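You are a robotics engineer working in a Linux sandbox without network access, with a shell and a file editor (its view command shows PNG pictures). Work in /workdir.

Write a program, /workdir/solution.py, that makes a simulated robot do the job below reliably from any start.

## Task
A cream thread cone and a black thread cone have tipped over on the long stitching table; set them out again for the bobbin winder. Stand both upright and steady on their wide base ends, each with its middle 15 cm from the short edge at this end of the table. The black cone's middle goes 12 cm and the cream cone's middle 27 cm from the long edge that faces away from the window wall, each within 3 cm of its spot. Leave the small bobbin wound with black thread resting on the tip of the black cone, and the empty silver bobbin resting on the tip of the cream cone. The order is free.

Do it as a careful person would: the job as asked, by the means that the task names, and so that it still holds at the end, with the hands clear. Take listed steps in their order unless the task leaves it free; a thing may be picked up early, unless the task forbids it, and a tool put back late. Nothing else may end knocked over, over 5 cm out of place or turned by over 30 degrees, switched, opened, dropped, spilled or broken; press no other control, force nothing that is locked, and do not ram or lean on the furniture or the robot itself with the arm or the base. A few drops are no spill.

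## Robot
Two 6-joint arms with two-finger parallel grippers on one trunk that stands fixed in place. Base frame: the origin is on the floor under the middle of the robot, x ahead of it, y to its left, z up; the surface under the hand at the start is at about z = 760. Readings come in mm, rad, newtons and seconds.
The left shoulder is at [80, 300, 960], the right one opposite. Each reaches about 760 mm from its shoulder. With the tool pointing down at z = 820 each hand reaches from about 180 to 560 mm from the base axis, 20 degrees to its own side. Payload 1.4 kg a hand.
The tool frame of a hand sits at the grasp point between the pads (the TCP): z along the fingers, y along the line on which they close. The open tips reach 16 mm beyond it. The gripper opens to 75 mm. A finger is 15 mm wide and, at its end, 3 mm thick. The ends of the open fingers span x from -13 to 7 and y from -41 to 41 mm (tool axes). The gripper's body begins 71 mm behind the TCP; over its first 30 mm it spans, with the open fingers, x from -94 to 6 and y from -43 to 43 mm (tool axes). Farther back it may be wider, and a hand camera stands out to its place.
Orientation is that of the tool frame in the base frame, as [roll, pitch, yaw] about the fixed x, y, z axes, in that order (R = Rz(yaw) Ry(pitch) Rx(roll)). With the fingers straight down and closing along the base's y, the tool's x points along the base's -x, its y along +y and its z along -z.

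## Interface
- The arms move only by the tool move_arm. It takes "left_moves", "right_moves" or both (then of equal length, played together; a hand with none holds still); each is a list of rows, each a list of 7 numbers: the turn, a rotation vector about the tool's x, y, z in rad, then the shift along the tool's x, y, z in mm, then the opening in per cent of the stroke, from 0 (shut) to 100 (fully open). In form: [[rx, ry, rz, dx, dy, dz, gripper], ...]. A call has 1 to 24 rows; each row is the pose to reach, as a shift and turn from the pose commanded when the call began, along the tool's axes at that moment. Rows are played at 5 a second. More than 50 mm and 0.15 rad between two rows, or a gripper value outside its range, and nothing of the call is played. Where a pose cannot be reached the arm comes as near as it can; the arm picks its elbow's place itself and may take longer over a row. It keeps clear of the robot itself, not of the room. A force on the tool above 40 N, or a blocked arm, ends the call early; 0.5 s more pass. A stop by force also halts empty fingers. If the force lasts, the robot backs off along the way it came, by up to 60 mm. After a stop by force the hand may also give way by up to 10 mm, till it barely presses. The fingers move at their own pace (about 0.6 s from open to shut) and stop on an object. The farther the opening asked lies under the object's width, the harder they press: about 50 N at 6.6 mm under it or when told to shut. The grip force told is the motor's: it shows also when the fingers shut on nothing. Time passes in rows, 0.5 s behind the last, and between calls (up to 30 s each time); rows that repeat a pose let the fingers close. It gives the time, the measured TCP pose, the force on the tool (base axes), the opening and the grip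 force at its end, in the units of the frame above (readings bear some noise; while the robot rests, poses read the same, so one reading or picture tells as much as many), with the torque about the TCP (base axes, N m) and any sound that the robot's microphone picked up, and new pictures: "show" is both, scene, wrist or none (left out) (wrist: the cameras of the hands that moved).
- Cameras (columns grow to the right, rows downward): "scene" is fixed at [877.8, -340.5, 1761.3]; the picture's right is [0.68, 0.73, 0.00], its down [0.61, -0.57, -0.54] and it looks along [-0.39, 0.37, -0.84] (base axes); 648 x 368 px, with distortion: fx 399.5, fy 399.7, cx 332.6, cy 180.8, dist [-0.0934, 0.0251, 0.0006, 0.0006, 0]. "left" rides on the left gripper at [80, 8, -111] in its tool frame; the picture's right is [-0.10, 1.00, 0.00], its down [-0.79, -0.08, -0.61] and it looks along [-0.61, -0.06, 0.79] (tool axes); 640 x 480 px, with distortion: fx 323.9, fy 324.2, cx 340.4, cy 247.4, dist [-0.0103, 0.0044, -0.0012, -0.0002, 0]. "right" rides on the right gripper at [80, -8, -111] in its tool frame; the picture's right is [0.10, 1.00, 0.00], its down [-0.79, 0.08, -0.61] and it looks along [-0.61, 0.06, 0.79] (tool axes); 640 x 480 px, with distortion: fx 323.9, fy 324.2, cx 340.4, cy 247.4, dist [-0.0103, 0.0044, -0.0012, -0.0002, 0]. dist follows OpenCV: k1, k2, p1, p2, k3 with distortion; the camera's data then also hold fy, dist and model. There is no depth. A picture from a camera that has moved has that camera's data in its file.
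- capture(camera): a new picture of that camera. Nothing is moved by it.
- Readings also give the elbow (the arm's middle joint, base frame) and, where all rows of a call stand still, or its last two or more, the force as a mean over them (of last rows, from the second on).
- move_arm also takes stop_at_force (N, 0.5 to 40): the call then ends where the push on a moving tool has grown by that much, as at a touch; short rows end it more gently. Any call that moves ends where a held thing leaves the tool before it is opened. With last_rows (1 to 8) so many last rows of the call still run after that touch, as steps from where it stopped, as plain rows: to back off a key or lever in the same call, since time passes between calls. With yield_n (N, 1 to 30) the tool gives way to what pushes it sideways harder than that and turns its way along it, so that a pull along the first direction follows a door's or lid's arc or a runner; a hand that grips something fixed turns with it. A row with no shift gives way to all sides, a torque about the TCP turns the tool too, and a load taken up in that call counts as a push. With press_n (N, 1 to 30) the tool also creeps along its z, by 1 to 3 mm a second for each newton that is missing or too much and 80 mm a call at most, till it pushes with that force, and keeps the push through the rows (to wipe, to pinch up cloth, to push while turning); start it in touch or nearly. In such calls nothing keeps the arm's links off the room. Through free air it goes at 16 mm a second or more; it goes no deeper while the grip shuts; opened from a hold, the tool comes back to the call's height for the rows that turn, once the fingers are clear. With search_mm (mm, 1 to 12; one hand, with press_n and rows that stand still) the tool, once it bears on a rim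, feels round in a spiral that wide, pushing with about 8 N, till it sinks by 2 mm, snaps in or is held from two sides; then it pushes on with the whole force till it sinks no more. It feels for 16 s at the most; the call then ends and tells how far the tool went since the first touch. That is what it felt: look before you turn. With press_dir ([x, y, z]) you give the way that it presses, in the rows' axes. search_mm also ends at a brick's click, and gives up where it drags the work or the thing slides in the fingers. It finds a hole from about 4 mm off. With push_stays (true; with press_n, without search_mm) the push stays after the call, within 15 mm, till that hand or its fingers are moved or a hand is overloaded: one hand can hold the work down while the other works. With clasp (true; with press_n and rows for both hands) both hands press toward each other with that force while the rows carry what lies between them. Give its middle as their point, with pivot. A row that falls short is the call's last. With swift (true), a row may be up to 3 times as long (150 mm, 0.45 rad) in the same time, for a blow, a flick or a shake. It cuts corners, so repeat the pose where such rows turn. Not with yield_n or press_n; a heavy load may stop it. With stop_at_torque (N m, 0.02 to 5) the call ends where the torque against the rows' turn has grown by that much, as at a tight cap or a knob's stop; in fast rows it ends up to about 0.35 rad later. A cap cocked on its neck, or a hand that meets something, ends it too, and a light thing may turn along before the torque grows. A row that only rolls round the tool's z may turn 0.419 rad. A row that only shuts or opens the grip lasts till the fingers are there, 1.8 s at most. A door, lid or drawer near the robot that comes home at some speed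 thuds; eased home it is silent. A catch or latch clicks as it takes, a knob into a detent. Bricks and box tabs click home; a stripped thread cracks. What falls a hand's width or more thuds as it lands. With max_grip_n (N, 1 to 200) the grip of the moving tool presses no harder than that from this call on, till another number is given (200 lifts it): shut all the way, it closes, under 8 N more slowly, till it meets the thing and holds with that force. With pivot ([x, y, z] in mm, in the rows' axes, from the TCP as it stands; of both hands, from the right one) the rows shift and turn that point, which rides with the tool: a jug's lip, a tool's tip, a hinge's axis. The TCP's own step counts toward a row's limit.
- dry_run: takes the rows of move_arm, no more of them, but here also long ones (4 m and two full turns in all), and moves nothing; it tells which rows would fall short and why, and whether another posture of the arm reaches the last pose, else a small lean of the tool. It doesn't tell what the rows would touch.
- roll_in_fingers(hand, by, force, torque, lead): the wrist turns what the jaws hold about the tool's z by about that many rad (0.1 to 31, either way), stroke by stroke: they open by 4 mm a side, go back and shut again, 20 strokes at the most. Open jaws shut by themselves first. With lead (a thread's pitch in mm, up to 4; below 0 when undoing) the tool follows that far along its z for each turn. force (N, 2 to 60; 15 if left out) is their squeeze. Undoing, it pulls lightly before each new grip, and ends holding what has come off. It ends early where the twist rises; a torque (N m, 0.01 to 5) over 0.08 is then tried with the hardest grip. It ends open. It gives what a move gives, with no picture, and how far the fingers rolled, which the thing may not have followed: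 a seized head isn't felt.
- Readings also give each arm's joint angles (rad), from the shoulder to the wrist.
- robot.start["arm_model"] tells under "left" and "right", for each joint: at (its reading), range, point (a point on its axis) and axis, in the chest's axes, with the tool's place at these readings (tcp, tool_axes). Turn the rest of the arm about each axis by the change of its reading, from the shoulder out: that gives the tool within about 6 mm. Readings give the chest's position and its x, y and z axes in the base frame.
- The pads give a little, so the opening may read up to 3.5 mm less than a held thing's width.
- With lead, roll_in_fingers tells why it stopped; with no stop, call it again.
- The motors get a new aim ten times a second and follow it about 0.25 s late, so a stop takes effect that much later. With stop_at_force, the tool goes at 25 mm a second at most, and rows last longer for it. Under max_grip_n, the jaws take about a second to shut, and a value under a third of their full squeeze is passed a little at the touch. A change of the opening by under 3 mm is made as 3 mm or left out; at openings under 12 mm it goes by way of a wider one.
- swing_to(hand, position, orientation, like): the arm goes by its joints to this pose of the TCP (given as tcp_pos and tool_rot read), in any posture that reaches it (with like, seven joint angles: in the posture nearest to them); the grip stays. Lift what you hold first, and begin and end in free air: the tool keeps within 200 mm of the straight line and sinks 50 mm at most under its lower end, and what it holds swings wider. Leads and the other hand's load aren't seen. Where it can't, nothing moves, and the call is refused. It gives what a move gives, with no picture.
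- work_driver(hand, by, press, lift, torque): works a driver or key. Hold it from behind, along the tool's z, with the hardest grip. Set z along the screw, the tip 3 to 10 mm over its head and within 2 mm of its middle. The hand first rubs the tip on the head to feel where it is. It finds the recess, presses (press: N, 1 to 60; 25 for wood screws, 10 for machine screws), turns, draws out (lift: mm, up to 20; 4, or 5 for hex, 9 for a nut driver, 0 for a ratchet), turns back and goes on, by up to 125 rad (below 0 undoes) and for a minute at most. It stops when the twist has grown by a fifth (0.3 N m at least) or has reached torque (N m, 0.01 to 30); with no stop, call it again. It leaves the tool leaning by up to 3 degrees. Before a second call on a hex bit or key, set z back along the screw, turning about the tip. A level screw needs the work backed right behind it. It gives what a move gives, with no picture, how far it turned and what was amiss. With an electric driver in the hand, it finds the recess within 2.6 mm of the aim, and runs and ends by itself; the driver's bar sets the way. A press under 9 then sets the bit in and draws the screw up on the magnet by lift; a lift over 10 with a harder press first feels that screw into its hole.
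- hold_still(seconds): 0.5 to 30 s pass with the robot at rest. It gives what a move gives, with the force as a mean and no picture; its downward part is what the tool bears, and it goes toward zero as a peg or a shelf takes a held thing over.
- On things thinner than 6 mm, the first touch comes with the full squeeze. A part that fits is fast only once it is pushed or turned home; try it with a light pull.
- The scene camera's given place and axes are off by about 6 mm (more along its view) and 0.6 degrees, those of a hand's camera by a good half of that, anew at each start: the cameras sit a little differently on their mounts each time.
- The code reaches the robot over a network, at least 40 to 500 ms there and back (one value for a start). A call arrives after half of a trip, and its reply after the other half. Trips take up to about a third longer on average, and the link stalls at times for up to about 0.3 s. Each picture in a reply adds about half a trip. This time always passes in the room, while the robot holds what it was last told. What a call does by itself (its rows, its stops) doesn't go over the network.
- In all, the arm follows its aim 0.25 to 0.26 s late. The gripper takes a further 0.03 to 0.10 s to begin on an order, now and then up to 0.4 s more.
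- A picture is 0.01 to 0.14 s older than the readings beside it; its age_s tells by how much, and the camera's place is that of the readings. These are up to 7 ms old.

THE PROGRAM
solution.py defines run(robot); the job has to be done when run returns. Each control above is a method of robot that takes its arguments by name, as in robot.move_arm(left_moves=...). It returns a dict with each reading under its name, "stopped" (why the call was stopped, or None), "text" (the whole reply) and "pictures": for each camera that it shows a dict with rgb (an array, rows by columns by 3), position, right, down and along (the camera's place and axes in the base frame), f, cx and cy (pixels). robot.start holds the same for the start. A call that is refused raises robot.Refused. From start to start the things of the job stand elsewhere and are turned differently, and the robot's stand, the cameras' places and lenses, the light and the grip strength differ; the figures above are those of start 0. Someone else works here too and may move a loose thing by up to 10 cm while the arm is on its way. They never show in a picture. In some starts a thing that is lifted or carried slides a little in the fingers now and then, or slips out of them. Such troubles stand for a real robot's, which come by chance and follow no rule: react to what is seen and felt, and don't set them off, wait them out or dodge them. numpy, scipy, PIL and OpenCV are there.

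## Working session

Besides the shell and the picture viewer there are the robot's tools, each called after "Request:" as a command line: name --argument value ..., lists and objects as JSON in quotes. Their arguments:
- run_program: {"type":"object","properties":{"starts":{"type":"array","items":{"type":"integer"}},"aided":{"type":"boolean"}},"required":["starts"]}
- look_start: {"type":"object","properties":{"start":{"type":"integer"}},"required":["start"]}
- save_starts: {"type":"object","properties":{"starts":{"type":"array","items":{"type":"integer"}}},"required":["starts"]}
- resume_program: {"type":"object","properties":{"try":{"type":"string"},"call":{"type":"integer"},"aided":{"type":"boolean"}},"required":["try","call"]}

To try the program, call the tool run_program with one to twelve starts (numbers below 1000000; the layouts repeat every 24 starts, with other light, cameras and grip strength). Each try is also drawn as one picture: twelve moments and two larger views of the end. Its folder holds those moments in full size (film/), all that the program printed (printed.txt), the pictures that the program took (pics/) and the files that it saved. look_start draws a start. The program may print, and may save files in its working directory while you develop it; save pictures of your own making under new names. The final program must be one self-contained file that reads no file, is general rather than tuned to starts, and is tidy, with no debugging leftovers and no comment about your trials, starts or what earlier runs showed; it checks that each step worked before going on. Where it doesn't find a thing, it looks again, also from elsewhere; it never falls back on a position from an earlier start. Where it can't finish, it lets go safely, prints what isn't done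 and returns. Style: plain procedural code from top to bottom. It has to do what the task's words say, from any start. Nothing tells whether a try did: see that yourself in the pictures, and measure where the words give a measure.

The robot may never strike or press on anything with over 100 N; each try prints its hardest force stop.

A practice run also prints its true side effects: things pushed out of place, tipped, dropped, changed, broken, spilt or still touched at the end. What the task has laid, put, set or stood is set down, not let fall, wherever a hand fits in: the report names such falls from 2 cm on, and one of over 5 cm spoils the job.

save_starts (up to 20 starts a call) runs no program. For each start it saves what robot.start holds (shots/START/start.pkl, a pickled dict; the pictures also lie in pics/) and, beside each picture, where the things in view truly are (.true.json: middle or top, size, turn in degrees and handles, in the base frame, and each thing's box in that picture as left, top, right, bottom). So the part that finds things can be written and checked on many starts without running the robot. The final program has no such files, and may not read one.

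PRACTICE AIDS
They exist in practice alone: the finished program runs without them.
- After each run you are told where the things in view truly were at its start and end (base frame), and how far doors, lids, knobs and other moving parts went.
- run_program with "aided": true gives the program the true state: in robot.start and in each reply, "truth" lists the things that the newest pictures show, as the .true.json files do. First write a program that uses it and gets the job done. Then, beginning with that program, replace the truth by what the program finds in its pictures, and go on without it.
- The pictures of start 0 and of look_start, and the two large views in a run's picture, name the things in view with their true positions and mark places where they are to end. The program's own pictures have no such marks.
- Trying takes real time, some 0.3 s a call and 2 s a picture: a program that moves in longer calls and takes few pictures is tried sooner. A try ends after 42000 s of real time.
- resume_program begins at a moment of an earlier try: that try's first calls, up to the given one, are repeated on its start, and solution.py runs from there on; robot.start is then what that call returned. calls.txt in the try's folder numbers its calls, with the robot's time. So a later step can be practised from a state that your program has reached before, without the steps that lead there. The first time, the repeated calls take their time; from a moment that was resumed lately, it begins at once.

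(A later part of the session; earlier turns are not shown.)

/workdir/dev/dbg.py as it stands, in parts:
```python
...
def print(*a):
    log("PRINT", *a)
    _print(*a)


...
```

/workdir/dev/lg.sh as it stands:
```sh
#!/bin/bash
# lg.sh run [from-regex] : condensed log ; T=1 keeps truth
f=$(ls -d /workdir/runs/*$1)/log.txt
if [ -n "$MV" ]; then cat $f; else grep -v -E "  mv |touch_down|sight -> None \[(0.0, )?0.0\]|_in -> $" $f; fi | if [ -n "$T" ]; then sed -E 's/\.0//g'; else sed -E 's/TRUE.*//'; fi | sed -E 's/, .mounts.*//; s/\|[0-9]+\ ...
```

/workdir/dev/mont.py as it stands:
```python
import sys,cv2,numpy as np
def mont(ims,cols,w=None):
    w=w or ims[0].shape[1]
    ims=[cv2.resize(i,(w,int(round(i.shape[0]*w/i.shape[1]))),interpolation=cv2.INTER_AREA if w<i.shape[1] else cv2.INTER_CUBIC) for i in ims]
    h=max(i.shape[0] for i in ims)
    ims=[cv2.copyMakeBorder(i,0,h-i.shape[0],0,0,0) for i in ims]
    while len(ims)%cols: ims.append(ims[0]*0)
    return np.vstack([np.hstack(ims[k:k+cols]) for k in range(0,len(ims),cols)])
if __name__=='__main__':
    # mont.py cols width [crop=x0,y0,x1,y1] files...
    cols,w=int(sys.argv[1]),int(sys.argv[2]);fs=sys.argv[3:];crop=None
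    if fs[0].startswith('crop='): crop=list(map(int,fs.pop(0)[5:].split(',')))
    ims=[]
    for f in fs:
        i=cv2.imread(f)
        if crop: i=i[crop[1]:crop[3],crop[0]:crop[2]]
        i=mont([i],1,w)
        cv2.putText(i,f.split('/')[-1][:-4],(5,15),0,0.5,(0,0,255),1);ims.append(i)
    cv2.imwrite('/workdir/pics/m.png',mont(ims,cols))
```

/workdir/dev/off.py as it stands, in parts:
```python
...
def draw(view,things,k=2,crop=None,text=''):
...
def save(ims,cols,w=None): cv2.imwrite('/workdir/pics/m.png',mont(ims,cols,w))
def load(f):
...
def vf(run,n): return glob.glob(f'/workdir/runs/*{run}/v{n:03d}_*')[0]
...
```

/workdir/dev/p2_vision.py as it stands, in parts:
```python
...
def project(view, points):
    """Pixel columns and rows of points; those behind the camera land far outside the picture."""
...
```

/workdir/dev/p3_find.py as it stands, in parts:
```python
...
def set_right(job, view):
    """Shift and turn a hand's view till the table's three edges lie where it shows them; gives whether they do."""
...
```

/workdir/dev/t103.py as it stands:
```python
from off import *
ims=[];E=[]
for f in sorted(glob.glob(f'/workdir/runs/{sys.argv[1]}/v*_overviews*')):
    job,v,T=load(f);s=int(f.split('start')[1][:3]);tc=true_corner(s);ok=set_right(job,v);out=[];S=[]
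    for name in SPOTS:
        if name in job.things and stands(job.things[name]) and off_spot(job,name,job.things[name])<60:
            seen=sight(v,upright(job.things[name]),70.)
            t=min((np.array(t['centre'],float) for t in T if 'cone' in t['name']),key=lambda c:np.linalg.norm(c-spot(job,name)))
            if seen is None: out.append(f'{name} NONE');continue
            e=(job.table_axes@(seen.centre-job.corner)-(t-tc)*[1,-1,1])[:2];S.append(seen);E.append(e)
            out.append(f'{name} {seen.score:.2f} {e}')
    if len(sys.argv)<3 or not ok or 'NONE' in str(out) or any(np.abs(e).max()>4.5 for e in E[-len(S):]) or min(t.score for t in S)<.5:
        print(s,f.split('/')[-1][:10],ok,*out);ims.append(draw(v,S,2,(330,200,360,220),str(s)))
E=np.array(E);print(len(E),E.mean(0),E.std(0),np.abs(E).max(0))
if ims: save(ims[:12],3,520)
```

Request:
run_program --starts '[317,410,415,404,401,403,405,407,412,406]' --aided true

```text
start 317: the program ran to its end; ended at 411 s after 286 calls; force stops 0; side effects: none; picture: runs/032_start317/film.png
truly, at the start (base frame, mm): thread cone middle [633.0, -50.0, 787.0], turned -90.0 degrees; thread cone middle [629.0, 69.0, 787.0], turned -91.0 degrees; empty bobbin middle [672.0, -270.0, 766.0], turned -121.0 degrees; bobbin middle [398.0, -40.0, 765.0], turned -146.0 degrees
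truly, at the end (base frame, mm): thread cone middle [397.0, -123.0, 822.0], turned -130.0 degrees; thread cone middle [402.0, 27.0, 822.0], turned -12.0 degrees; empty bobbin middle [399.0, -125.0, 891.0], turned -170.0 degrees; bobbin middle [404.0, 27.0, 890.0], turned -155.0 degrees

start 410: the program ran to its end; ended at 394 s after 252 calls; force stops 0; side effects: none; picture: runs/032_start410/film.png
truly, at the start (base frame, mm): thread cone middle [633.0, -50.0, 787.0], turned -90.0 degrees; thread cone middle [634.0, 65.0, 787.0], turned -90.0 degrees; empty bobbin middle [290.0, -307.0, 766.0], turned -96.0 degrees; bobbin middle [330.0, -45.0, 765.0], turned -3.0 degrees; thread cone middle [657.0, -290.0, 822.0], turned 29.0 degrees; thread cone middle [737.0, -290.0, 822.0], turned 12.0 degrees
truly, at the end (base frame, mm): thread cone middle [394.0, -119.0, 822.0], turned -139.0 degrees; thread cone middle [384.0, 22.0, 822.0], turned -57.0 degrees; empty bobbin middle [290.0, -307.0, 766.0], turned -96.0 degrees; bobbin middle [383.0, 22.0, 890.0], turned -17.0 degrees; thread cone middle [657.0, -290.0, 822.0], turned 29.0 degrees
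Setback: the black cone stands 19 mm off its spot.
Setback: there is no clear way for the right arm.
Setback: there is no clear way for the right arm.
Setback: there is no clear way for the right arm.
Setback: there is no clear way for the right arm.
Setback: there is no clear way for the right arm.
Setback: there is no clear way for the right arm.
Setback: there is no clear way for the right arm.
Setback: there is no clear way for the right arm.
Not done: the empty bobbin is not in its place.

start 415: the program ran to its end; ended at 464 s after 252 calls; force stops 0; side effects: none; picture: runs/032_start415/film.png
truly, at the start (base frame, mm): thread cone middle [633.0, -50.0, 787.0], turned -90.0 degrees; thread cone middle [634.0, 65.0, 787.0], turned -90.0 degrees; empty bobbin middle [477.0, -228.0, 766.0], turned 137.0 degrees; bobbin middle [423.0, 106.0, 765.0], turned -146.0 degrees; thread cone middle [703.0, -290.0, 822.0], turned 29.0 degrees; thread cone middle [783.0, -290.0, 822.0], turned 12.0 degrees
truly, at the end (base frame, mm): thread cone middle [392.0, -120.0, 822.0], turned -133.0 degrees; thread cone middle [406.0, 29.0, 822.0], turned -17.0 degrees; empty bobbin middle [394.0, -120.0, 891.0], turned 122.0 degrees; bobbin middle [411.0, 29.0, 890.0], turned 108.0 degrees

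start 404: the program ran to its end; ended at 448 s after 239 calls; force stops 0; side effects: none; picture: runs/032_start404/film.png
truly, at the start (base frame, mm): thread cone middle [633.0, -50.0, 787.0], turned -90.0 degrees; thread cone middle [634.0, 65.0, 787.0], turned -90.0 degrees; empty bobbin middle [343.0, -306.0, 766.0], turned 28.0 degrees; bobbin middle [294.0, 122.0, 765.0], turned 30.0 degrees; thread cone middle [754.0, -290.0, 822.0], turned 29.0 degrees; thread cone middle [834.0, -290.0, 822.0], turned 12.0 degrees
truly, at the end (base frame, mm): thread cone middle [406.0, -119.0, 822.0], turned -127.0 degrees; thread cone middle [406.0, 32.0, 822.0], turned -13.0 degrees; empty bobbin middle [406.0, -118.0, 891.0], turned 22.0 degrees; bobbin middle [405.0, 33.0, 890.0], turned -18.0 degrees
Setback: the left arm stopped: stopped in row 8 (left hand): the held thing left the tool; the commanded pose is now the measured one.

start 401: the program ran to its end; ended at 422 s after 281 calls; force stops 0; side effects: none; picture: runs/032_start401/film.png
truly, at the start (base frame, mm): thread cone middle [633.0, -50.0, 787.0], turned -90.0 degrees; thread cone middle [634.0, 65.0, 787.0], turned -90.0 degrees; empty bobbin middle [517.0, -127.0, 766.0], turned -69.0 degrees; bobbin middle [387.0, 94.0, 765.0], turned 138.0 degrees; thread cone middle [784.0, -290.0, 822.0], turned 29.0 degrees
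truly, at the end (base frame, mm): thread cone middle [391.0, -126.0, 822.0], turned -135.0 degrees; thread cone middle [392.0, 41.0, 822.0], turned -21.0 degrees; empty bobbin middle [394.0, -125.0, 891.0], turned -100.0 degrees; bobbin middle [393.0, 43.0, 890.0], turned 105.0 degrees

start 403: the program ran to its end; ended at 402 s after 273 calls; force stops 0; side effects: none; picture: runs/032_start403/film.png
truly, at the start (base frame, mm): thread cone middle [633.0, -100.0, 787.0], turned -90.0 degrees; thread cone middle [634.0, 15.0, 787.0], turned -90.0 degrees; empty bobbin middle [591.0, -360.0, 766.0], turned -99.0 degrees; bobbin middle [623.0, -39.0, 765.0], turned -129.0 degrees
truly, at the end (base frame, mm): thread cone middle [398.0, -177.0, 822.0], turned 179.0 degrees; thread cone middle [394.0, -21.0, 822.0], turned -21.0 degrees; empty bobbin middle [400.0, -176.0, 891.0], turned -107.0 degrees; bobbin middle [396.0, -22.0, 890.0], turned -163.0 degrees
Setback: the cream cone stands 19 mm off its spot.
Setback: the wound bobbin is not where it was.

start 405: the program ran to its end; ended at 458 s after 292 calls; force stops 0; side effects: none; picture: runs/032_start405/film.png
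truly, at the start (base frame, mm): thread cone middle [633.0, 0.0, 787.0], turned -90.0 degrees; thread cone middle [634.0, 115.0, 787.0], turned -90.0 degrees; empty bobbin middle [366.0, -282.0, 766.0], turned -51.0 degrees; bobbin middle [312.0, 62.0, 765.0], turned -111.0 degrees; thread cone middle [685.0, -240.0, 822.0], turned 29.0 degrees; thread cone middle [765.0, -240.0, 822.0], turned 12.0 degrees
truly, at the end (base frame, mm): thread cone middle [395.0, -66.0, 822.0], turned -177.0 degrees; thread cone middle [397.0, 70.0, 822.0], turned 33.0 degrees; empty bobbin middle [366.0, -282.0, 766.0], turned -51.0 degrees; bobbin middle [397.0, 69.0, 890.0], turned -126.0 degrees
Setback: the left arm stopped: stopped in row 12 (left hand): the held thing left the tool; the commanded pose is now the measured one.
Setback: the right arm stopped: stopped in row 16 (right hand): the held thing left the tool; the commanded pose is now the measured one.
Setback: there is no clear way for the right arm.
Setback: there is no clear way for the right arm.
Setback: there is no clear way for the right arm.
Setback: there is no clear way for the right arm.
Setback: there is no clear way for the right arm.
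Setback: there is no clear way for the right arm.
Setback: there is no clear way for the right arm.
Setback: there is no clear way for the right arm.
Setback: the cream cone stands 56 mm off its spot.
Not done: the empty bobbin is not in its place.

start 407: the program ran to its end; ended at 354 s after 262 calls; force stops 0; side effects: none; picture: runs/032_start407/film.png
truly, at the start (base frame, mm): thread cone middle [583.0, 0.0, 787.0], turned -90.0 degrees; thread cone middle [584.0, 115.0, 787.0], turned -90.0 degrees; empty bobbin middle [502.0, -23.0, 766.0], turned 174.0 degrees; bobbin middle [268.0, 154.0, 765.0], turned 30.0 degrees; thread cone middle [757.0, -240.0, 822.0], turned 29.0 degrees
truly, at the end (base frame, mm): thread cone middle [365.0, -73.0, 822.0], turned -67.0 degrees; thread cone middle [356.0, 82.0, 822.0], turned -16.0 degrees; empty bobbin middle [366.0, -72.0, 891.0], turned 179.0 degrees; bobbin middle [356.0, 80.0, 890.0], turned -26.0 degrees
Setback: the cream cone stands 28 mm off its spot.

start 412: the program ran to its end; ended at 406 s after 301 calls; force stops 0; side effects: none; picture: runs/032_start412/film.png
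truly, at the start (base frame, mm): thread cone middle [633.0, -50.0, 787.0], turned -90.0 degrees; thread cone middle [634.0, 65.0, 787.0], turned -90.0 degrees; empty bobbin middle [629.0, -115.0, 766.0], turned -167.0 degrees; bobbin middle [607.0, 28.0, 765.0], turned -9.0 degrees
truly, at the end (base frame, mm): thread cone middle [398.0, -129.0, 822.0], turned -136.0 degrees; thread cone middle [394.0, 13.0, 822.0], turned -121.0 degrees; empty bobbin middle [401.0, -130.0, 891.0], turned -176.0 degrees; bobbin middle [394.0, 11.0, 890.0], turned 42.0 degrees
Setback: the black cone is not where it was.

start 406: the program ran to its end; ended at 332 s after 261 calls; force stops 0; side effects: none; picture: runs/032_start406/film.png
truly, at the start (base frame, mm): thread cone middle [633.0, -100.0, 787.0], turned -90.0 degrees; thread cone middle [634.0, 15.0, 787.0], turned -90.0 degrees; empty bobbin middle [423.0, -357.0, 766.0], turned 151.0 degrees; bobbin middle [307.0, -61.0, 765.0], turned -163.0 degrees; thread cone middle [699.0, -340.0, 822.0], turned 29.0 degrees; thread cone middle [779.0, -340.0, 822.0], turned 12.0 degrees
truly, at the end (base frame, mm): thread cone middle [404.0, -168.0, 822.0], turned -148.0 degrees; thread cone middle [403.0, -20.0, 822.0], turned -130.0 degrees; empty bobbin middle [404.0, -169.0, 891.0], turned 135.0 degrees; bobbin middle [402.0, -22.0, 890.0], turned 149.0 degrees
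```

```bash
cd /workdir/dev; export OMP_NUM_THREADS=1 OPENBLAS_NUM_THREADS=1; ./lg.sh 032_start410 2>/dev/null | tail -110 | head -75
```

```text
[287] carry -> tip [374.3  40.6 910.6] head -4 lean 17
[287]   LOOK 44 right check_load [9] 
[287] check_load -> ('(0.00 [ 1.  -0.4 13.9] ax [-18   5 -98])', [(0.68)])
[287] sight -> (0.63 [384.2  47.1 830.7] ax [ -8  -6 100]) moved [-0.5  2.9  1.4]
[287] place_over_tip -> (None, ([  2.2,   3.1, -33.4]))
[292]   LOOK 45 right check_load [14] 
[292] check_load -> ('(0.00 [ 0.3  0.5 14.5] ax [-18   4 -98])', [(0.7)])
[292] sight -> (0.66 [383.9  46.  831.2] ax [-10  -6  99]) moved [-0.2 -1.1  0.5]
[292] place_over_tip -> (None, ([ -1.8,  -0.5, -10.7]))
[300]   LOOK 46 right check_load [9] 
[300] check_load -> ('(0.00 [ 0.8 -0.1 14.5] ax [-20   4 -98])', [(0.64)])
[300] sight -> (0.64 [382.5  44.8 832.1] ax [-11  -6  99]) moved [-1.4 -1.3  0.9]
[300] place_over_tip -> ((909.3), ([ 5.2,  0. , -0.6]))
[307]   LOOK 47 right check_load [1] 
[307] check_load -> ('(0.00 [ 0.9 -0.1 14.8] ax [-20   1 -98])', [(0.68)])
[307] sight -> (0.63 [383.1  43.9 831.7] ax [-11  -6  99]) moved [ 0.6 -0.9 -0.4]
[307] place_over_tip -> ((909.3), ([ 2.2, -0.7, -0.3]))
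[307] let_go === right
[313] check_bobbin === wound right
[313]   LOOK 48 right check_bobbin [9] 
[313] sight -> (0.52 [386.2  46.7 831. ] ax [-10  -6  99]) moved [ 3.1  2.7 -0.6]
[313] bobbin_on_tip -> (0.55 [378.7  43.1 897.8] ax [-9 -7 99]) off [-0.8  0.6 -1.1]
[313] attend_to === empty
[313] hunt === empty
[319]   LOOK 49 right hunt [9] 
[319] take_in -> ([], 'clutter', 18
[323]   LOOK 50 right hunt [7] 
[323] sight -> (0.49 [ 406.8 -106.6  824.2] ax [ -9  -2 100]) moved [14.8 15.   5.6]
[323] sight -> None [(0.35), (0.35), (0.35)]
[323] take_in -> ([], 'clutter', 15
[328]   LOOK 51 right hunt [8] 
[328] sight -> (0.60 [ 401.2 -104.3  839.2] ax [-9 -4 99]) moved [ 9.2 17.2 20.7]
[328] sight -> (0.48 [397.8  40.3 839.5] ax [ -8  -4 100]) moved [11.6 -6.3  8.5]
[328] take_in -> ([], 'clutter', 0
[334]   LOOK 52 right hunt [7] 
[334] sight -> (0.49 [ 406.4 -121.4  837.5] ax [ -9   1 100]) moved [14.4  0.2 18.9]
[334] sight -> None [(0.03), (0.36), (0.34)]
[334] bobbins_in -> (0.76 [ 298.4 -306.6  782.5] ax [ -4   0 100])
[334] take_in -> (['empty'], 'clutter', 3
[334] pick_up === empty ['tip', 'aside']
[334] plan_grasp -> empty ['tip', 'aside'] right cost -1.61 [ 298.7 -305.9  793.6] head 44 lean 2 op 48.0 room 24
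[334] PRINT Setback: there is no clear way for the right arm.
[334] recover === 
[334] attend_to === empty
[334] pick_up === empty ['tip', 'aside']
[334] plan_grasp -> empty ['tip', 'aside'] right cost -1.83 [ 298.7 -305.9  793.6] head 44 lean 2 op 48.0 room 24
[334] PRINT Setback: there is no clear way for the right arm.
[334] recover === 
[334] attend_to === empty
[334] pick_up === empty ['tip', 'aside']
[334] plan_grasp -> empty ['tip', 'aside'] right cost -1.33 [ 298.7 -305.9  793.6] head 44 lean 2 op 48.0 room 24
[334] PRINT Setback: there is no clear way for the right arm.
[334] recover === 
[334] attend_to === empty
[334] pick_up === empty ['tip', 'aside']
[334] plan_grasp -> empty ['tip', 'aside'] right cost -1.61 [ 298.7 -305.9  793.6] head 44 lean 2 op 48.0 room 24
[334] PRINT Setback: there is no clear way for the right arm.
[334] recover === 
[334] attend_to === empty
[334] pick_up === empty ['tip', 'aside']
[334] plan_grasp -> empty ['tip', 'aside'] right cost -1.83 [ 298.7 -305.9  793.6] head 44 lean 2 op 48.0 room 24
[334] PRINT Setback: there is no clear way for the right arm.
[334] recover === 
[334] attend_to === empty
[334] pick_up === empty ['tip', 'aside']
[334] plan_grasp -> empty ['tip', 'aside'] right cost -1.33 [ 298.7 -305.9  793.6] head 44 lean 2 op 48.0 room 24
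[334] PRINT Setback: there is no clear way for the right arm.
[334] recover === 
[334] attend_to === empty
[334] pick_up === empty ['tip', 'aside']
[334] plan_grasp -> empty ['tip', 'aside'] right cost -1.61 [ 298.7 -305.9  793.6] head 44 lean 2 op 48.0 room 24
[334] PRINT Setback: there is no clear way for the right arm.
[334] recover === 
[334] attend_to === empty
[334] pick_up === empty ['tip', 'aside']
```

```bash
cd /workdir/dev; export OMP_NUM_THREADS=1 OPENBLAS_NUM_THREADS=1; for s in 317 410 415 404 401 403 405 407 412 406; do echo == $s; grep -E "align_with|PRINT|set_right -> \(np.False|set_right -> \(False" /workdir/runs/032_start$s/log.txt | grep -v "no clear way" | sed -E 's/\|[0-9]+\]/]/' | cut -c1-170; done; python3 t103.py '032_*' x
```

```text
== 317
[122]   LOOK 17 scene align_with_scene [] TRUE thread [633.0, -50.0, 787.0] 96; thread [392.0, 34.0, 823.0] 1; empty  [672.0, -270.0, 766.0] 0; bobbin [491.0, -230.0, 765
[122] align_with_scene -> (None, 'shift', ([ 5.6, -7.4,  0. ]), 'corner', ([249.2, 144.5, 760. ]), {'black': ([-7.8,  8.6])})
[131]   LOOK 19 scene align_with_scene [] TRUE thread [633.0, -50.0, 787.0] 96; thread [401.0, 27.0, 823.0] 2; empty  [672.0, -270.0, 766.0] 0; bobbin [491.0, -230.0, 765
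[131] align_with_scene -> (None, 'shift', ([ 4.1, -8.1,  0. ]), 'corner', ([247.7, 143.8, 760. ]), {'black': ([2. , 1.7])})
[147] align_with_overview -> (True, 'shift', ([ 1.9, -6.1,  0. ]), 'corner', ([245.5, 145.8, 760. ]), {'black': ([5.1, 0.7])})
[185]   LOOK 28 scene align_with_scene [] TRUE thread [389.0, -123.0, 826.0] 6; thread [402.0, 27.0, 822.0] 0; empty  [672.0, -270.0, 766.0] 0; bobbin [491.0, -230.0, 765
[185] align_with_scene -> (None, 'shift', ([ 1.9, -6.1,  0. ]), 'corner', ([245.5, 145.8, 760. ]), {'cream': ([-1.7, -0.9])})
[196] align_with_overview -> (True, 'shift', ([ 2.1, -5.5,  0. ]), 'corner', ([245.7, 146.5, 760. ]), {'cream': ([-3. , -5.1])})
[380] align_with_overview -> (True, 'shift', ([  1.4, -21.9,   0. ]), 'corner', ([245. , 130.1, 760. ]), {'black': ([ 5. , -0.2])})
[384] align_with_overview -> (True, 'shift', ([ -1.2, -17.1,   0. ]), 'corner', ([242.4, 134.9, 760. ]), {'cream': ([-4.6, -3. ])})
[392] set_right -> (False, ([  69.9,   -7.4, 1110.2]))
== 410
[123]   LOOK 17 scene align_with_scene [] TRUE thread [633.0, -50.0, 787.0] 96; thread [404.0, 46.0, 823.0] 1; empty  [290.0, -307.0, 766.0] 0; bobbin [543.0, -220.0, 765
[123] align_with_scene -> (None, 'shift', ([0., 0., 0.]), 'corner', ([249.4, 163.2, 760. ]), {'black': ([0.5, 0.4])})
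[140] align_with_overview -> (True, 'shift', ([ -8.3, -16.9,   0. ]), 'corner', ([241.1, 146.3, 760. ]), {'black': ([ 8.6, 17.1])})
[140] PRINT Setback: the black cone stands 19 mm off its spot.
[179]   LOOK 26 scene align_with_scene [] TRUE thread [399.0, -122.0, 825.0] 5; thread [404.0, 47.0, 822.0] 0; empty  [290.0, -307.0, 766.0] 0; bobbin [543.0, -220.0, 765
[179] align_with_scene -> (None, 'shift', ([ -8.3, -16.9,   0. ]), 'corner', ([241.1, 146.3, 760. ]), {'cream': ([-1. , -0.4])})
[194] align_with_overview -> (True, 'shift', ([ -3.4, -16.5,   0. ]), 'corner', ([246. , 146.7, 760. ]), {'cream': ([-5.7,  0.8])})
[244] align_with_overview -> (True, 'shift', ([-2. ,  5.5,  0. ]), 'corner', ([247.4, 168.7, 760. ]), {'black': ([-13.5,  -5.4])})
[363] align_with_overview -> (True, 'shift', ([ -3.3, -30.6,   0. ]), 'corner', ([246.1, 132.5, 760. ]), {'black': ([-11.1,  -8.3])})
[367] align_with_overview -> (True, 'shift', ([5.3, 0.3, 0. ]), 'corner', ([254.7, 163.5, 760. ]), {'cream': ([-6. ,  0.3])})
[394] PRINT Not done: the empty bobbin is not in its place.
== 415
[149]   LOOK 17 scene align_with_scene [] TRUE thread [633.0, -50.0, 787.0] 96; thread [387.0, 49.0, 823.0] 2; empty  [477.0, -228.0, 766.0] 0; bobbin [309.0, -217.0, 765
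[149] align_with_scene -> (None, 'shift', ([ 15.1, -21. ,   0. ]), 'corner', ([254.8, 150.3, 760. ]), {'black': ([-15.5,  21.7])})
[162]   LOOK 19 scene align_with_scene [] TRUE thread [633.0, -50.0, 787.0] 96; thread [404.0, 28.0, 824.0] 2; empty  [477.0, -228.0, 766.0] 0; bobbin [309.0, -217.0, 765
[162] align_with_scene -> (None, 'shift', ([ 14.3, -20.2,   0. ]), 'corner', ([253.9, 151.2, 760. ]), {'black': ([2.2, 0.1])})
[181] align_with_overview -> (True, 'shift', ([  5.2, -22.6,   0. ]), 'corner', ([244.9, 148.7, 760. ]), {'black': ([11. ,  0.5])})
[228]   LOOK 28 scene align_with_scene [] TRUE thread [393.0, -119.0, 823.0] 1; thread [406.0, 29.0, 822.0] 0; empty  [477.0, -228.0, 766.0] 0; bobbin [309.0, -217.0, 765
[228] align_with_scene -> (None, 'shift', ([  5.2, -22.6,   0. ]), 'corner', ([244.9, 148.7, 760. ]), {'cream': ([-1.8,  1. ])})
[243] align_with_overview -> (True, 'shift', ([ 11.9, -20.9,   0. ]), 'corner', ([251.6, 150.5, 760. ]), {'cream': ([-10.1,  -0.1])})
[424] align_with_overview -> (True, 'shift', ([  4.8, -24.6,   0. ]), 'corner', ([244.5, 146.8, 760. ]), {'black': ([7.5, 4.9])})
[429] align_with_overview -> (True, 'shift', ([  6. , -20.6,   0. ]), 'corner', ([245.7, 150.8, 760. ]), {'cream': ([-8.5,  0.2])})
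== 404
[75] PRINT Setback: the left arm stopped: stopped in row 8 (left hand): the held thing left the tool; the commanded pose is now the measured one.
[131]   LOOK 14 scene align_with_scene [] TRUE thread [389.0, -119.0, 823.0] 1; thread [621.0, 72.0, 787.0] 96; empty  [343.0, -306.0, 766.0] 0; bobbin [294.0, 122.0, 765
[131] align_with_scene -> (None, 'shift', ([10.8, -0.3,  0. ]), 'corner', ([254.5, 151.6, 760. ]), {'cream': ([-11. ,   0.5])})
[144]   LOOK 16 scene align_with_scene [] TRUE thread [403.0, -119.0, 824.0] 3; thread [621.0, 72.0, 787.0] 96; empty  [343.0, -306.0, 766.0] 0; bobbin [294.0, 122.0, 765
[144] align_with_scene -> (None, 'shift', ([12.5, -0.9,  0. ]), 'corner', ([256.3, 151. , 760. ]), {'cream': ([0. , 1.1])})
[157] align_with_overview -> (True, 'shift', ([ 7.7, -1.2,  0. ]), 'corner', ([251.4, 150.7, 760. ]), {'cream': ([4.3, 1.4])})
[210]   LOOK 25 scene align_with_scene [] TRUE thread [406.0, -119.0, 822.0] 0; thread [408.0, 32.0, 823.0] 1; empty  [343.0, -306.0, 766.0] 0; bobbin [294.0, 122.0, 765.
[210] align_with_scene -> (None, 'shift', ([-0.3, -9.9,  0. ]), 'corner', ([243.4, 142. , 760. ]), {'black': ([6.2, 8.2])})
[229] align_with_overview -> (True, 'shift', ([-3.3, -6.7,  0. ]), 'corner', ([240.4, 145.2, 760. ]), {'black': ([9. , 5.5])})
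[407] align_with_overview -> (True, 'shift', ([ -1.3, -15.1,   0. ]), 'corner', ([242.4, 136.8, 760. ]), {'black': ([8.6, 5.2])})
[412] align_with_overview -> (True, 'shift', ([  0.3, -10.7,   0. ]), 'corner', ([244. , 141.1, 760. ]), {'cream': ([4.5, 1.3])})
== 401
[128]   LOOK 17 scene align_with_scene [] TRUE thread [633.0, -50.0, 787.0] 96; thread [394.0, 39.0, 824.0] 3; empty  [517.0, -127.0, 766.0] 0; bobbin [448.0, -277.0, 765
[128] align_with_scene -> (None, 'shift', ([ 3.8, -7. ,  0. ]), 'corner', ([243.9, 141.9, 760. ]), {'black': ([-5.6,  7.6])})
[144] align_with_overview -> (True, 'shift', ([-1.8, -9.1,  0. ]), 'corner', ([238.4, 139.9, 760. ]), {'black': ([-2.1, 12.9])})
[232]   LOOK 33 scene align_with_scene [] TRUE thread [393.0, -126.0, 824.0] 2; thread [392.0, 41.0, 822.0] 0; empty  [536.0, -152.0, 766.0] 0; bobbin [448.0, -277.0, 765
[232] align_with_scene -> (None, 'shift', ([-1.8, -9.1,  0. ]), 'corner', ([238.4, 139.9, 760. ]), {'cream': ([-1.6, -0.4])})
[246] align_with_overview -> (True, 'shift', ([ 7.1, -2.3,  0. ]), 'corner', ([247.2, 146.6, 760. ]), {'cream': ([-10.4,  -7.5])})
[390] align_with_overview -> (True, 'shift', ([ 0.3, 11.8,  0. ]), 'corner', ([240.4, 160.8, 760. ]), {'black': ([-3.6, 13. ])})
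[394] align_with_overview -> (True, 'shift', ([7. , 6.7, 0. ]), 'corner', ([247.1, 155.6, 760. ]), {'cream': ([-11.8,  -5.8])})
== 403
[71]   LOOK 10 scene align_with_scene [] TRUE thread [633.0, -100.0, 787.0] 96; thread [396.0, -25.0, 825.0] 4; empty  [591.0, -360.0, 766.0] 0; bobbin [623.0, -39.0, 765
[71] align_with_scene -> (None, 'shift', ([0., 0., 0.]), 'corner', ([246.4,  87.2, 760. ]), {'black': ([-1.2,  0.4])})
[86] align_with_overview -> (True, 'shift', ([-3.1,  0.6,  0. ]), 'corner', ([243.2,  87.9, 760. ]), {'black': ([0.9, 1.2])})
[126]   LOOK 19 scene align_with_scene [] TRUE thread [392.0, -180.0, 825.0] 5; thread [394.0, -21.0, 822.0] 0; empty  [591.0, -360.0, 766.0] 0; bobbin [623.0, -39.0, 765
[126] align_with_scene -> (None, 'shift', ([-3.1,  0.6,  0. ]), 'corner', ([243.2,  87.9, 760. ]), {'cream': ([-1.2,  0.5])})
[140] align_with_overview -> (True, 'shift', ([11. , 14.4,  0. ]), 'corner', ([257.3, 101.7, 760. ]), {'cream': ([-15. , -12.4])})
[140] PRINT Setback: the cream cone stands 19 mm off its spot.
[184] align_with_overview -> (True, 'shift', ([ 6.7, 25.9,  0. ]), 'corner', ([253.1, 113.1, 760. ]), {'cream': ([-3.6, -5.8])})
[299] PRINT Setback: the wound bobbin is not where it was.
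[372] align_with_overview -> (True, 'shift', ([-3. , 33.2,  0. ]), 'corner', ([243.3, 120.4, 760. ]), {'black': ([-3.8,  0.8])})
[376] align_with_overview -> (True, 'shift', ([ 5.9, 23.9,  0. ]), 'corner', ([252.3, 111.1, 760. ]), {'cream': ([-3. , -4.7])})
== 405
[102] PRINT Setback: the left arm stopped: stopped in row 12 (left hand): the held thing left the tool; the commanded pose is now the measured one.
[142]   LOOK 22 scene align_with_scene [] TRUE thread [411.0, -75.0, 824.0] 2; thread [497.0, 81.0, 787.0] 96; empty  [366.0, -282.0, 766.0] 0; thread [685.0, -240.0, 822
[142] align_with_scene -> (None, 'shift', ([0., 0., 0.]), 'corner', ([252.4, 203.4, 760. ]), {'cream': ([ 0.2, -2.2])})
[152] align_with_overview -> (True, 'shift', ([-6.2, -1.5,  0. ]), 'corner', ([246.2, 201.9, 760. ]), {'cream': ([10. , -5.6])})
[198] PRINT Setback: the right arm stopped: stopped in row 16 (right hand): the held thing left the tool; the commanded pose is now the measured one.
[256]   LOOK 38 scene align_with_scene [] TRUE thread [355.0, -40.0, 822.0] 0; thread [397.0, 69.0, 823.0] 1; empty  [366.0, -282.0, 766.0] 0; bobbin [500.0, -184.0, 765.
[256] align_with_scene -> (None, 'shift', ([-1.7,  4.8,  0. ]), 'corner', ([250.7, 208.2, 760. ]), {'black': ([-4.4, -5.4])})
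[271] align_with_overview -> (True, 'shift', ([-4. ,  4.9,  0. ]), 'corner', ([248.4, 208.2, 760. ]), {'black': ([ 0.4, -8. ])})
[362] align_with_overview -> (True, 'shift', ([  1.5, -16.1,   0. ]), 'corner', ([254. , 187.3, 760. ]), {'black': ([-2.5, -7. ])})
[365] align_with_overview -> (True, 'shift', ([  3. , -10.2,   0. ]), 'corner', ([255.4, 193.2, 760. ]), {'cream': ([-46. ,  31.1])})
[365] PRINT Setback: the cream cone stands 56 mm off its spot.
[407] align_with_overview -> (True, 'shift', ([ 2.2, -7.1,  0. ]), 'corner', ([254.7, 196.3, 760. ]), {'cream': ([-6. ,  4.5])})
[430] align_with_overview -> (True, 'shift', ([  0.2, -15.2,   0. ]), 'corner', ([252.7, 188.2, 760. ]), {'black': ([ 0.4, -7.6])})
[434] align_with_overview -> (True, 'shift', ([ 3.9, -7.3,  0. ]), 'corner', ([256.3, 196.1, 760. ]), {'cream': ([-6.6,  4.2])})
[458] PRINT Not done: the empty bobbin is not in its place.
== 407
[69]   LOOK 10 scene align_with_scene [] TRUE thread [583.0, 0.0, 787.0] 96; thread [356.0, 82.0, 823.0] 0; empty  [502.0, -23.0, 766.0] 0; bobbin [268.0, 154.0, 765.0] 0
[69] align_with_scene -> (None, 'shift', ([-6.5, -6.7,  0. ]), 'corner', ([192.2, 190.3, 760. ]), {'black': ([6. , 6.8])})
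[84] set_right -> (False, ([  11.7,  214.5, 1104.8]))
[87] set_right -> (False, ([  -2.6,  163. , 1160.5]))
[91] align_with_overview -> (False, 'shift', ([-6.5, -6.7,  0. ]), 'corner', ([192.2, 190.3, 760. ]), {'black': ([ 7.3, 10.2])})
[131]   LOOK 21 scene align_with_scene [] TRUE thread [347.0, -76.0, 823.0] 0; thread [356.0, 82.0, 822.0] 0; empty  [502.0, -23.0, 766.0] 0; bobbin [268.0, 154.0, 765.0]
[131] align_with_scene -> (None, 'shift', ([-6.4,  2.4,  0. ]), 'corner', ([192.2, 199.4, 760. ]), {'cream': ([-0.2, -8.2])})
[148] align_with_overview -> (True, 'shift', ([20. ,  1.6,  0. ]), 'corner', ([218.7, 198.5, 760. ]), {'cream': ([-26.8,  -6.2])})
[148] PRINT Setback: the cream cone stands 28 mm off its spot.
[189] align_with_overview -> (True, 'shift', ([17.2, 15.6,  0. ]), 'corner', ([215.9, 212.6, 760. ]), {'cream': ([ 2.3, -4.2])})
[320] set_right -> (False, ([ 125.8,  291.7, 1004.2]))
[323] set_right -> (False, ([  97.3,   80.9, 1072.5]))
[326] align_with_overview -> (True, 'shift', ([21.7, 15.6,  0. ]), 'corner', ([220.4, 212.6, 760. ]), {'black': ([-16.4,   6.7])})
[329] align_with_overview -> (True, 'shift', ([17.3, 19.9,  0. ]), 'corner', ([216. , 216.9, 760. ]), {'cream': ([ 2. , -9.1])})
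[333] set_right -> (False, ([ 121.5,  296.1, 1015.2]))
[336] set_right -> (False, ([  97.3,   84.5, 1075.6]))
== 412
[67]   LOOK 10 scene align_with_scene [] TRUE thread [633.0, -50.0, 787.0] 96; thread [388.0, 30.0, 823.0] 0; empty  [629.0, -115.0, 766.0] 0; bobbin [607.0, 28.0, 765.0]
[67] align_with_scene -> (None, 'shift', ([0., 0., 0.]), 'corner', ([236.1, 150.5, 760. ]), {'black': ([-0.8, -0. ])})
[82] align_with_overview -> (True, 'shift', ([10.1, -4.4,  0. ]), 'corner', ([246.2, 146.1, 760. ]), {'black': ([-9.4,  4.7])})
[116]   LOOK 19 scene align_with_scene [] TRUE thread [402.0, -129.0, 825.0] 4; thread [347.0, -52.0, 822.0] 0; empty  [629.0, -115.0, 766.0] 0; bobbin [607.0, 28.0, 765.
[116] align_with_scene -> (None, 'shift', ([10.1, -4.4,  0. ]), 'corner', ([246.2, 146.1, 760. ]), {'cream': ([-1.5, -0.5])})
[129] align_with_overview -> (True, 'shift', ([12.3,  4.4,  0. ]), 'corner', ([248.4, 154.9, 760. ]), {'cream': ([ -2.1, -10.6])})
[228] PRINT Setback: the black cone is not where it was.
[288]   LOOK 51 scene align_with_scene [] TRUE thread [398.0, -129.0, 822.0] 0; thread [397.0, 15.0, 824.0] 3; empty  [401.0, -130.0, 891.0] 0; bobbin [546.0, 81.0, 765.0
[288] align_with_scene -> (None, 'shift', ([12.3,  4.4,  0. ]), 'corner', ([248.4, 154.9, 760. ]), {'black': ([-1.6, -1. ])})
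[298] align_with_overview -> (True, 'shift', ([15.4, 13.5,  0. ]), 'corner', ([251.4, 163.9, 760. ]), {'black': ([ -3.2, -12.4])})
[373] set_right -> (False, ([  76.8,   -0.9, 1103.2]))
[376] set_right -> (False, ([ 104.8,   39. , 1092.1]))
[380] align_with_overview -> (True, 'shift', ([11.6, -8.1,  0. ]), 'corner', ([247.7, 142.4, 760. ]), {'black': ([ -2.2, -17.1])})
[383] align_with_overview -> (True, 'shift', ([22.2, 14.1,  0. ]), 'corner', ([258.3, 164.6, 760. ]), {'cream': ([ -1.8, -11.3])})
[387] set_right -> (False, ([  87. ,   -3.7, 1105.1]))
[390] set_right -> (False, ([ 120.9,   39.2, 1093.9]))
[396] set_right -> (False, ([  75.6, -104.1, 1114.7]))
[398] set_right -> (False, ([ 111. ,  -50.2, 1115.3]))
== 406
[104]   LOOK 17 scene align_with_scene [] TRUE thread [633.0, -100.0, 787.0] 96; thread [384.0, -30.0, 823.0] 2; thread [699.0, -340.0, 822.0] 0
[104] align_with_scene -> (None, 'shift', ([16.3, 11.5,  0. ]), 'corner', ([254.2, 104. , 760. ]), {'black': ([-17.4, -13.4])})
[113]   LOOK 19 scene align_with_scene [] TRUE thread [633.0, -100.0, 787.0] 96; thread [401.0, -20.0, 824.0] 2; empty  [423.0, -357.0, 766.0] 0; thread [699.0, -340.0, 8
[113] align_with_scene -> (None, 'shift', ([15.7, 14.2,  0. ]), 'corner', ([253.6, 106.7, 760. ]), {'black': ([ 0.7, -3.9])})
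[123] align_with_overview -> (True, 'shift', ([6.7, 4.9, 0. ]), 'corner', ([244.5,  97.3, 760. ]), {'black': ([7. , 2.9])})
[157]   LOOK 28 scene align_with_scene [] TRUE thread [387.0, -176.0, 823.0] 0; thread [403.0, -20.0, 822.0] 0; bobbin [526.0, -252.0, 765.0] 0; thread [699.0, -340.0, 82
[157] align_with_scene -> (None, 'shift', ([18.9, 11.5,  0. ]), 'corner', ([256.8, 103.9, 760. ]), {'cream': ([-13.2,  -6.8])})
[166]   LOOK 30 scene align_with_scene [] TRUE thread [402.0, -168.0, 824.0] 2; thread [403.0, -20.0, 822.0] 0; bobbin [526.0, -252.0, 765.0] 0; thread [699.0, -340.0, 82
[166] align_with_scene -> (None, 'shift', ([16.9, 14.5,  0. ]), 'corner', ([254.8, 106.9, 760. ]), {'cream': ([ 2.9, -2.1])})
[179] align_with_overview -> (True, 'shift', ([16.5, 10.1,  0. ]), 'corner', ([254.4, 102.5, 760. ]), {'cream': ([2.9, 2.6])})
[302] align_with_overview -> (True, 'shift', ([ 8.2, -3.3,  0. ]), 'corner', ([246.1,  89.1, 760. ]), {'black': ([4.6, 3.2])})
[305] align_with_overview -> (True, 'shift', ([10.4,  2.2,  0. ]), 'corner', ([248.3,  94.6, 760. ]), {'cream': ([1.2, 2. ])})
317 v021_right True black 0.47 [ 3.1 -3.7]
317 v030_right True black 0.48 [ 2.4 -1.7] cream 0.40 [-0.   2.1]
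317 v064_right True black 0.47 [ 3.  -2.8] cream NONE
317 v065_right True black 0.43 [ 1.5 -2.8] cream 0.38 [-1.6 -0. ]
317 v066_right True black 0.46 [ 2.6 -2.6] cream NONE
317 v067_right False black 0.42 [-0.2 -3.9] cream 0.38 [-1.8 -3.1]
317 v068_right True black 0.47 [ 2.4 -2.3] cream 0.44 [-2. -0.]
317 v069_right True black 0.39 [ 1.9 -3.7] cream 0.42 [-1.5 -0.5]
317 v070_right True black 0.46 [ 3.1 -2.5] cream 0.45 [-1.4  0.5]
317 v071_right True black 0.42 [ 2.1 -1.7] cream 0.42 [-1.4  0.6]
401 v019_right True black 0.55 [ 6.1 -2. ]
401 v035_right True black 0.52 [ 1.5 -1.3] cream 0.50 [-1.5  1.3]
401 v061_right True black 0.49 [ 4.6 -2. ] cream 0.51 [-2.   1.2]
401 v062_right True black 0.43 [ 0.3 -1.3] cream 0.49 [-2.9 -0.4]
401 v063_right True black 0.50 [ 5.2 -1.7] cream 0.49 [-2.   1.4]
401 v064_right True black 0.50 [ 5.2 -1.4] cream 0.50 [-2.3  0.7]
401 v065_right True black 0.49 [ 3.  -1.5] cream 0.46 [-3.5  1.1]
401 v066_right True black 0.48 [2.7 0.2] cream 0.50 [-2.2  3.7]
401 v067_right True black 0.44 [ 5.1 -2. ] cream 0.47 [-1.7  2.4]
401 v068_right True black 0.51 [ 0.9 -3. ] cream 0.49 [-1.  -1.1]
403 v012_right True black 0.50 [ 6.8 -2.2]
403 v021_right True black 0.53 [ 1.3 -2.2] cream 0.46 [-1.9  0.4]
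403 v029_right True black 0.55 [ 1.3 -2.5] cream 0.46 [-1.6 -1.2]
403 v064_right True black 0.47 [ 0.3 -2.3] cream 0.45 [-1.  -2.3]
403 v066_right True black 0.52 [4.8 1.1] cream 0.44 [0.2 1.6]
403 v067_right True black 0.52 [ 4.  -1.8] cream 0.48 [-1.7  0.8]
403 v068_right True black 0.56 [1.4 0.1] cream 0.44 [-1.   1.5]
403 v069_right True black 0.42 [ 4.6 -3. ] cream 0.44 [-1.6 -0.6]
403 v070_right True black 0.55 [ 0.5 -2.1] cream 0.48 [-2.7 -0.7]
404 v018_right True cream 0.48 [-1.7 -0.4]
404 v027_right True black 0.52 [ 3.  -3.5] cream 0.39 [-1.9 -1.5]
404 v053_right True black 0.48 [ 2.6 -3.2] cream 0.37 [-2.3 -1.5]
404 v054_right True black 0.45 [ 2.4 -2.6] cream 0.50 [-1.5 -0.3]
404 v055_right True black 0.47 [ 1.4 -4.5] cream 0.41 [-2.2 -3.3]
404 v056_right True black 0.47 [ 2.1 -3.4] cream 0.49 [-0.8 -2.4]
404 v057_right True black 0.49 [ 2.9 -2.5] cream 0.48 [-1.8 -0.7]
404 v058_right True black 0.43 [ 8.4 -5.8] cream 0.46 [-1.8 -0.8]
404 v059_right True black 0.46 [ 0.3 -1.4] cream 0.46 [-2.  -0.6]
404 v060_right True black 0.47 [ 1.3 -0.6] cream 0.46 [-1.3  1.1]
405 v055_right True black 0.50 [ 0.6 -3. ] cream 0.57 [-0.3 -2.4]
405 v056_right True black 0.37 [ 2.  -2.3] cream 0.51 [-1.2 -0.9]
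405 v064_right True black 0.38 [ 4.2 -3.1] cream 0.52 [-1.  -0.5]
405 v067_right True black 0.48 [ 3.4 -2.4] cream 0.53 [-0.8 -0.9]
405 v068_right True black 0.39 [ 1.2 -1.3] cream 0.48 [-1.6 -0.2]
405 v070_right True black 0.51 [ 6.5 -0.2] cream NONE
405 v071_right True black 0.48 [ 1.6 -2.6] cream 0.51 [-1.4 -1. ]
405 v072_right True black 0.39 [ 5.9 -4. ] cream 0.48 [-1.3 -0.4]
405 v073_right True black 0.44 [ 0.5 -3.1] cream 0.49 [-1.1 -1.4]
405 v074_right True black 0.50 [ 0.8 -1.3] cream 0.46 [-2.   0.4]
406 v032_right True black 0.50 [ 3.3 -4.1] cream 0.50 [-1.2 -0.7]
406 v058_right True black 0.54 [ 1.6 -3.3] cream NONE
406 v059_right True black 0.47 [ 3.1 -3.6] cream 0.43 [-2.8 -0. ]
406 v060_right True black 0.52 [ 1.6 -3.4] cream 0.40 [-3.  -2.5]
406 v061_right True black 0.52 [ 2.4 -3.2] cream 0.41 [1.7 0.3]
406 v062_right True black 0.49 [ 2.6 -2.8] cream 0.44 [-2.  -0.7]
406 v063_right True black 0.48 [ 3.5 -3.2] cream 0.44 [-2.8  0.7]
406 v064_right True black 0.48 [ 2.6 -3.2] cream 0.43 [-1.7 -0.4]
406 v065_right True black 0.51 [ 2.7 -0.2] cream 0.46 [-2.3  3.6]
407 v012_right False black NONE
407 v013_right False black NONE
407 v014_right True black NONE
407 v023_right True black 0.37 [-18.3  -2.3] cream 0.55 [-23.8   0.1]
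407 v031_right True black 0.45 [-9.  -0.9] cream 0.56 [-12.7   1.2]
407 v058_right False black NONE cream NONE
407 v059_right False black 0.54 [-4.5 -2.9] cream 0.40 [-7.4 -0.8]
407 v060_right True black 0.45 [-22.4  -4.7] cream 0.52 [-26.2  -2.8]
407 v061_right True black 0.47 [-8.3  2.6] cream 0.49 [-13.1   6.1]
407 v062_right False black NONE cream NONE
407 v063_right False black 0.54 [-1.3 -0.8] cream 0.40 [-4.1  3.9]
407 v064_right True black 0.48 [-23.5  -2.4] cream 0.52 [-26.8  -0.1]
407 v065_right True black 0.41 [-11.6  -0.2] cream 0.52 [-13.8   2. ]
407 v066_right True black 0.39 [-0.8 -7.9] cream 0.49 [-4.3 -5.8]
407 v067_right True black 0.58 [-24.7  -0.2] cream 0.55 [-27.3   2.3]
410 v019_right True black 0.55 [ 4.7 -0. ]
410 v028_right True black 0.40 [ 1.7 -2.1] cream 0.53 [0.3 0.2]
410 v055_right True black 0.51 [4.9 0.2] cream 0.58 [1.8 3.6]
410 v056_right True black 0.48 [ 1.3 -0.8] cream 0.49 [0.  0.7]
410 v058_right True black 0.50 [6.4 1.2] cream 0.50 [0.3 3.6]
410 v059_right True black 0.48 [3.4 0.3] cream 0.45 [0.3 2.4]
410 v060_right True black 0.43 [ 1.8 -1.7] cream 0.51 [-1.  -0.8]
410 v061_right True black 0.45 [3.1 0.8] cream 0.53 [-0.1  3.1]
410 v062_right True black 0.52 [ 1.2 -1.7] cream 0.42 [ 0.1 -0.2]
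412 v012_right True black 0.60 [ 2.5 -4.6]
412 v021_right True black NONE cream 0.51 [0.  1.7]
412 v053_right True black 0.60 [ 3.  -4.6] cream 0.58 [ 0.1 -4.2]
412 v068_right False black 0.57 [ 3.3 -4.5] cream 0.50 [ 0.2 -3.8]
412 v069_right False black 0.55 [ 5.5 -2.2] cream 0.48 [ 2.4 -1.5]
412 v071_right True black 0.46 [3.4 0.2] cream 0.50 [0.4 2.3]
412 v072_right False black 0.57 [ 3.1 -2.2] cream 0.54 [-0.8 -1.6]
412 v073_right False black 0.58 [ 3.9 -2.4] cream 0.48 [ 4.3 -1.8]
412 v075_right False black 0.46 [ 6.1 -1.8] cream 0.50 [0.4 1.6]
412 v076_right False black 0.56 [ 2.2 -3.4] cream 0.48 [ 0.9 -2.4]
415 v021_right True black 0.58 [ 5.  -1.5]
415 v030_right True black 0.45 [ 3.5 -3.5] cream 0.56 [-2.1  0.1]
415 v056_right True black 0.46 [ 1.5 -5.9] cream 0.51 [-3.3 -5. ]
415 v057_right True black 0.40 [ 3.4 -3.6] cream 0.47 [-0.5 -0.3]
415 v058_right True black 0.51 [ 4.6 -1.8] cream 0.46 [0.3 1.6]
415 v059_right True black 0.45 [-3.2 -8. ] cream 0.46 [-4.1 -8.1]
415 v060_right True black 0.47 [ 2.8 -3.9] cream 0.49 [-1.4 -1.1]
415 v061_right True black 0.42 [ 4.4 -4.6] cream 0.49 [-1.9 -1. ]
415 v062_right True black 0.48 [-0.8 -6.4] cream 0.49 [-3.  -3.9]
415 v063_right True black 0.51 [ 2.7 -5.1] cream 0.48 [-2.2 -1.6]
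202 [-0.5 -1.3] [5.9 2.3] [27.3  8.1]
```

```bash
cd /workdir/dev; export OMP_NUM_THREADS=1 OPENBLAS_NUM_THREADS=1
cat > t104.py <<'EOF'
from off import *
_en=edge_near
def edge_near(view,rim,inward,reach):
    o,p=_en(view,rim,inward,reach);H.append((project(view,rim),project(view,rim+np.outer(o,inward))[p],int(np.sum(np.abs(o[p])<2.5))));return o,p
import off;off.edge_near=edge_near
ims=[]
for run,n in eval(sys.argv[1]):
    H=[];job,v,T=load(vf(run,n));p0=v.position;a0=v.axes;ok=set_right(job,v)
    print(run,n,ok,[h[2] for h in H[-3:]],v.position-p0,np.degrees(Rotation.from_matrix(v.axes.T@a0).as_rotvec()))
    im=draw(v,[],1,text=f'{run} {n}')
    for k in range(3):
      for P,col in ((H[k][0][::3],(0,200,0)),(H[k][1],(0,0,255)),(H[k-3][1][::2],(255,0,255))):
        for p in P: cv2.circle(im,tuple(np.round(p).astype(int).tolist()),1,col,-1)
    ims.append(im)
save(ims,3 if len(ims)>4 else 2,640)
EOF
python3 t104.py "[('032_start407',12),('032_start407',23),('032_start407',60),('032_start407',66),('032_start412',68),('032_start412',75)]"
```

```text
032_start407 12 False [82, 30, 34] [ -4.5 205.2  14.1] [-13.9   5.   -5. ]
032_start407 23 True [96, 67, 78] [-20.6 -11.8  -3.6] [-3.8  1.5  1. ]
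032_start407 60 True [96, 66, 79] [ 2.2  7.  -4.4] [-4.6  1.4  0.8]
032_start407 66 True [85, 61, 70] [22.5 19.3 -3.6] [-4.5  2.   0.9]
032_start412 68 False [0, 57, 64] [13.4 15.1 -4.5] [-4.1  2.5 -1.8]
032_start412 75 False [0, 78, 79] [13.2  6.4 -1.6] [-2.8  2.5 -1.1]
```

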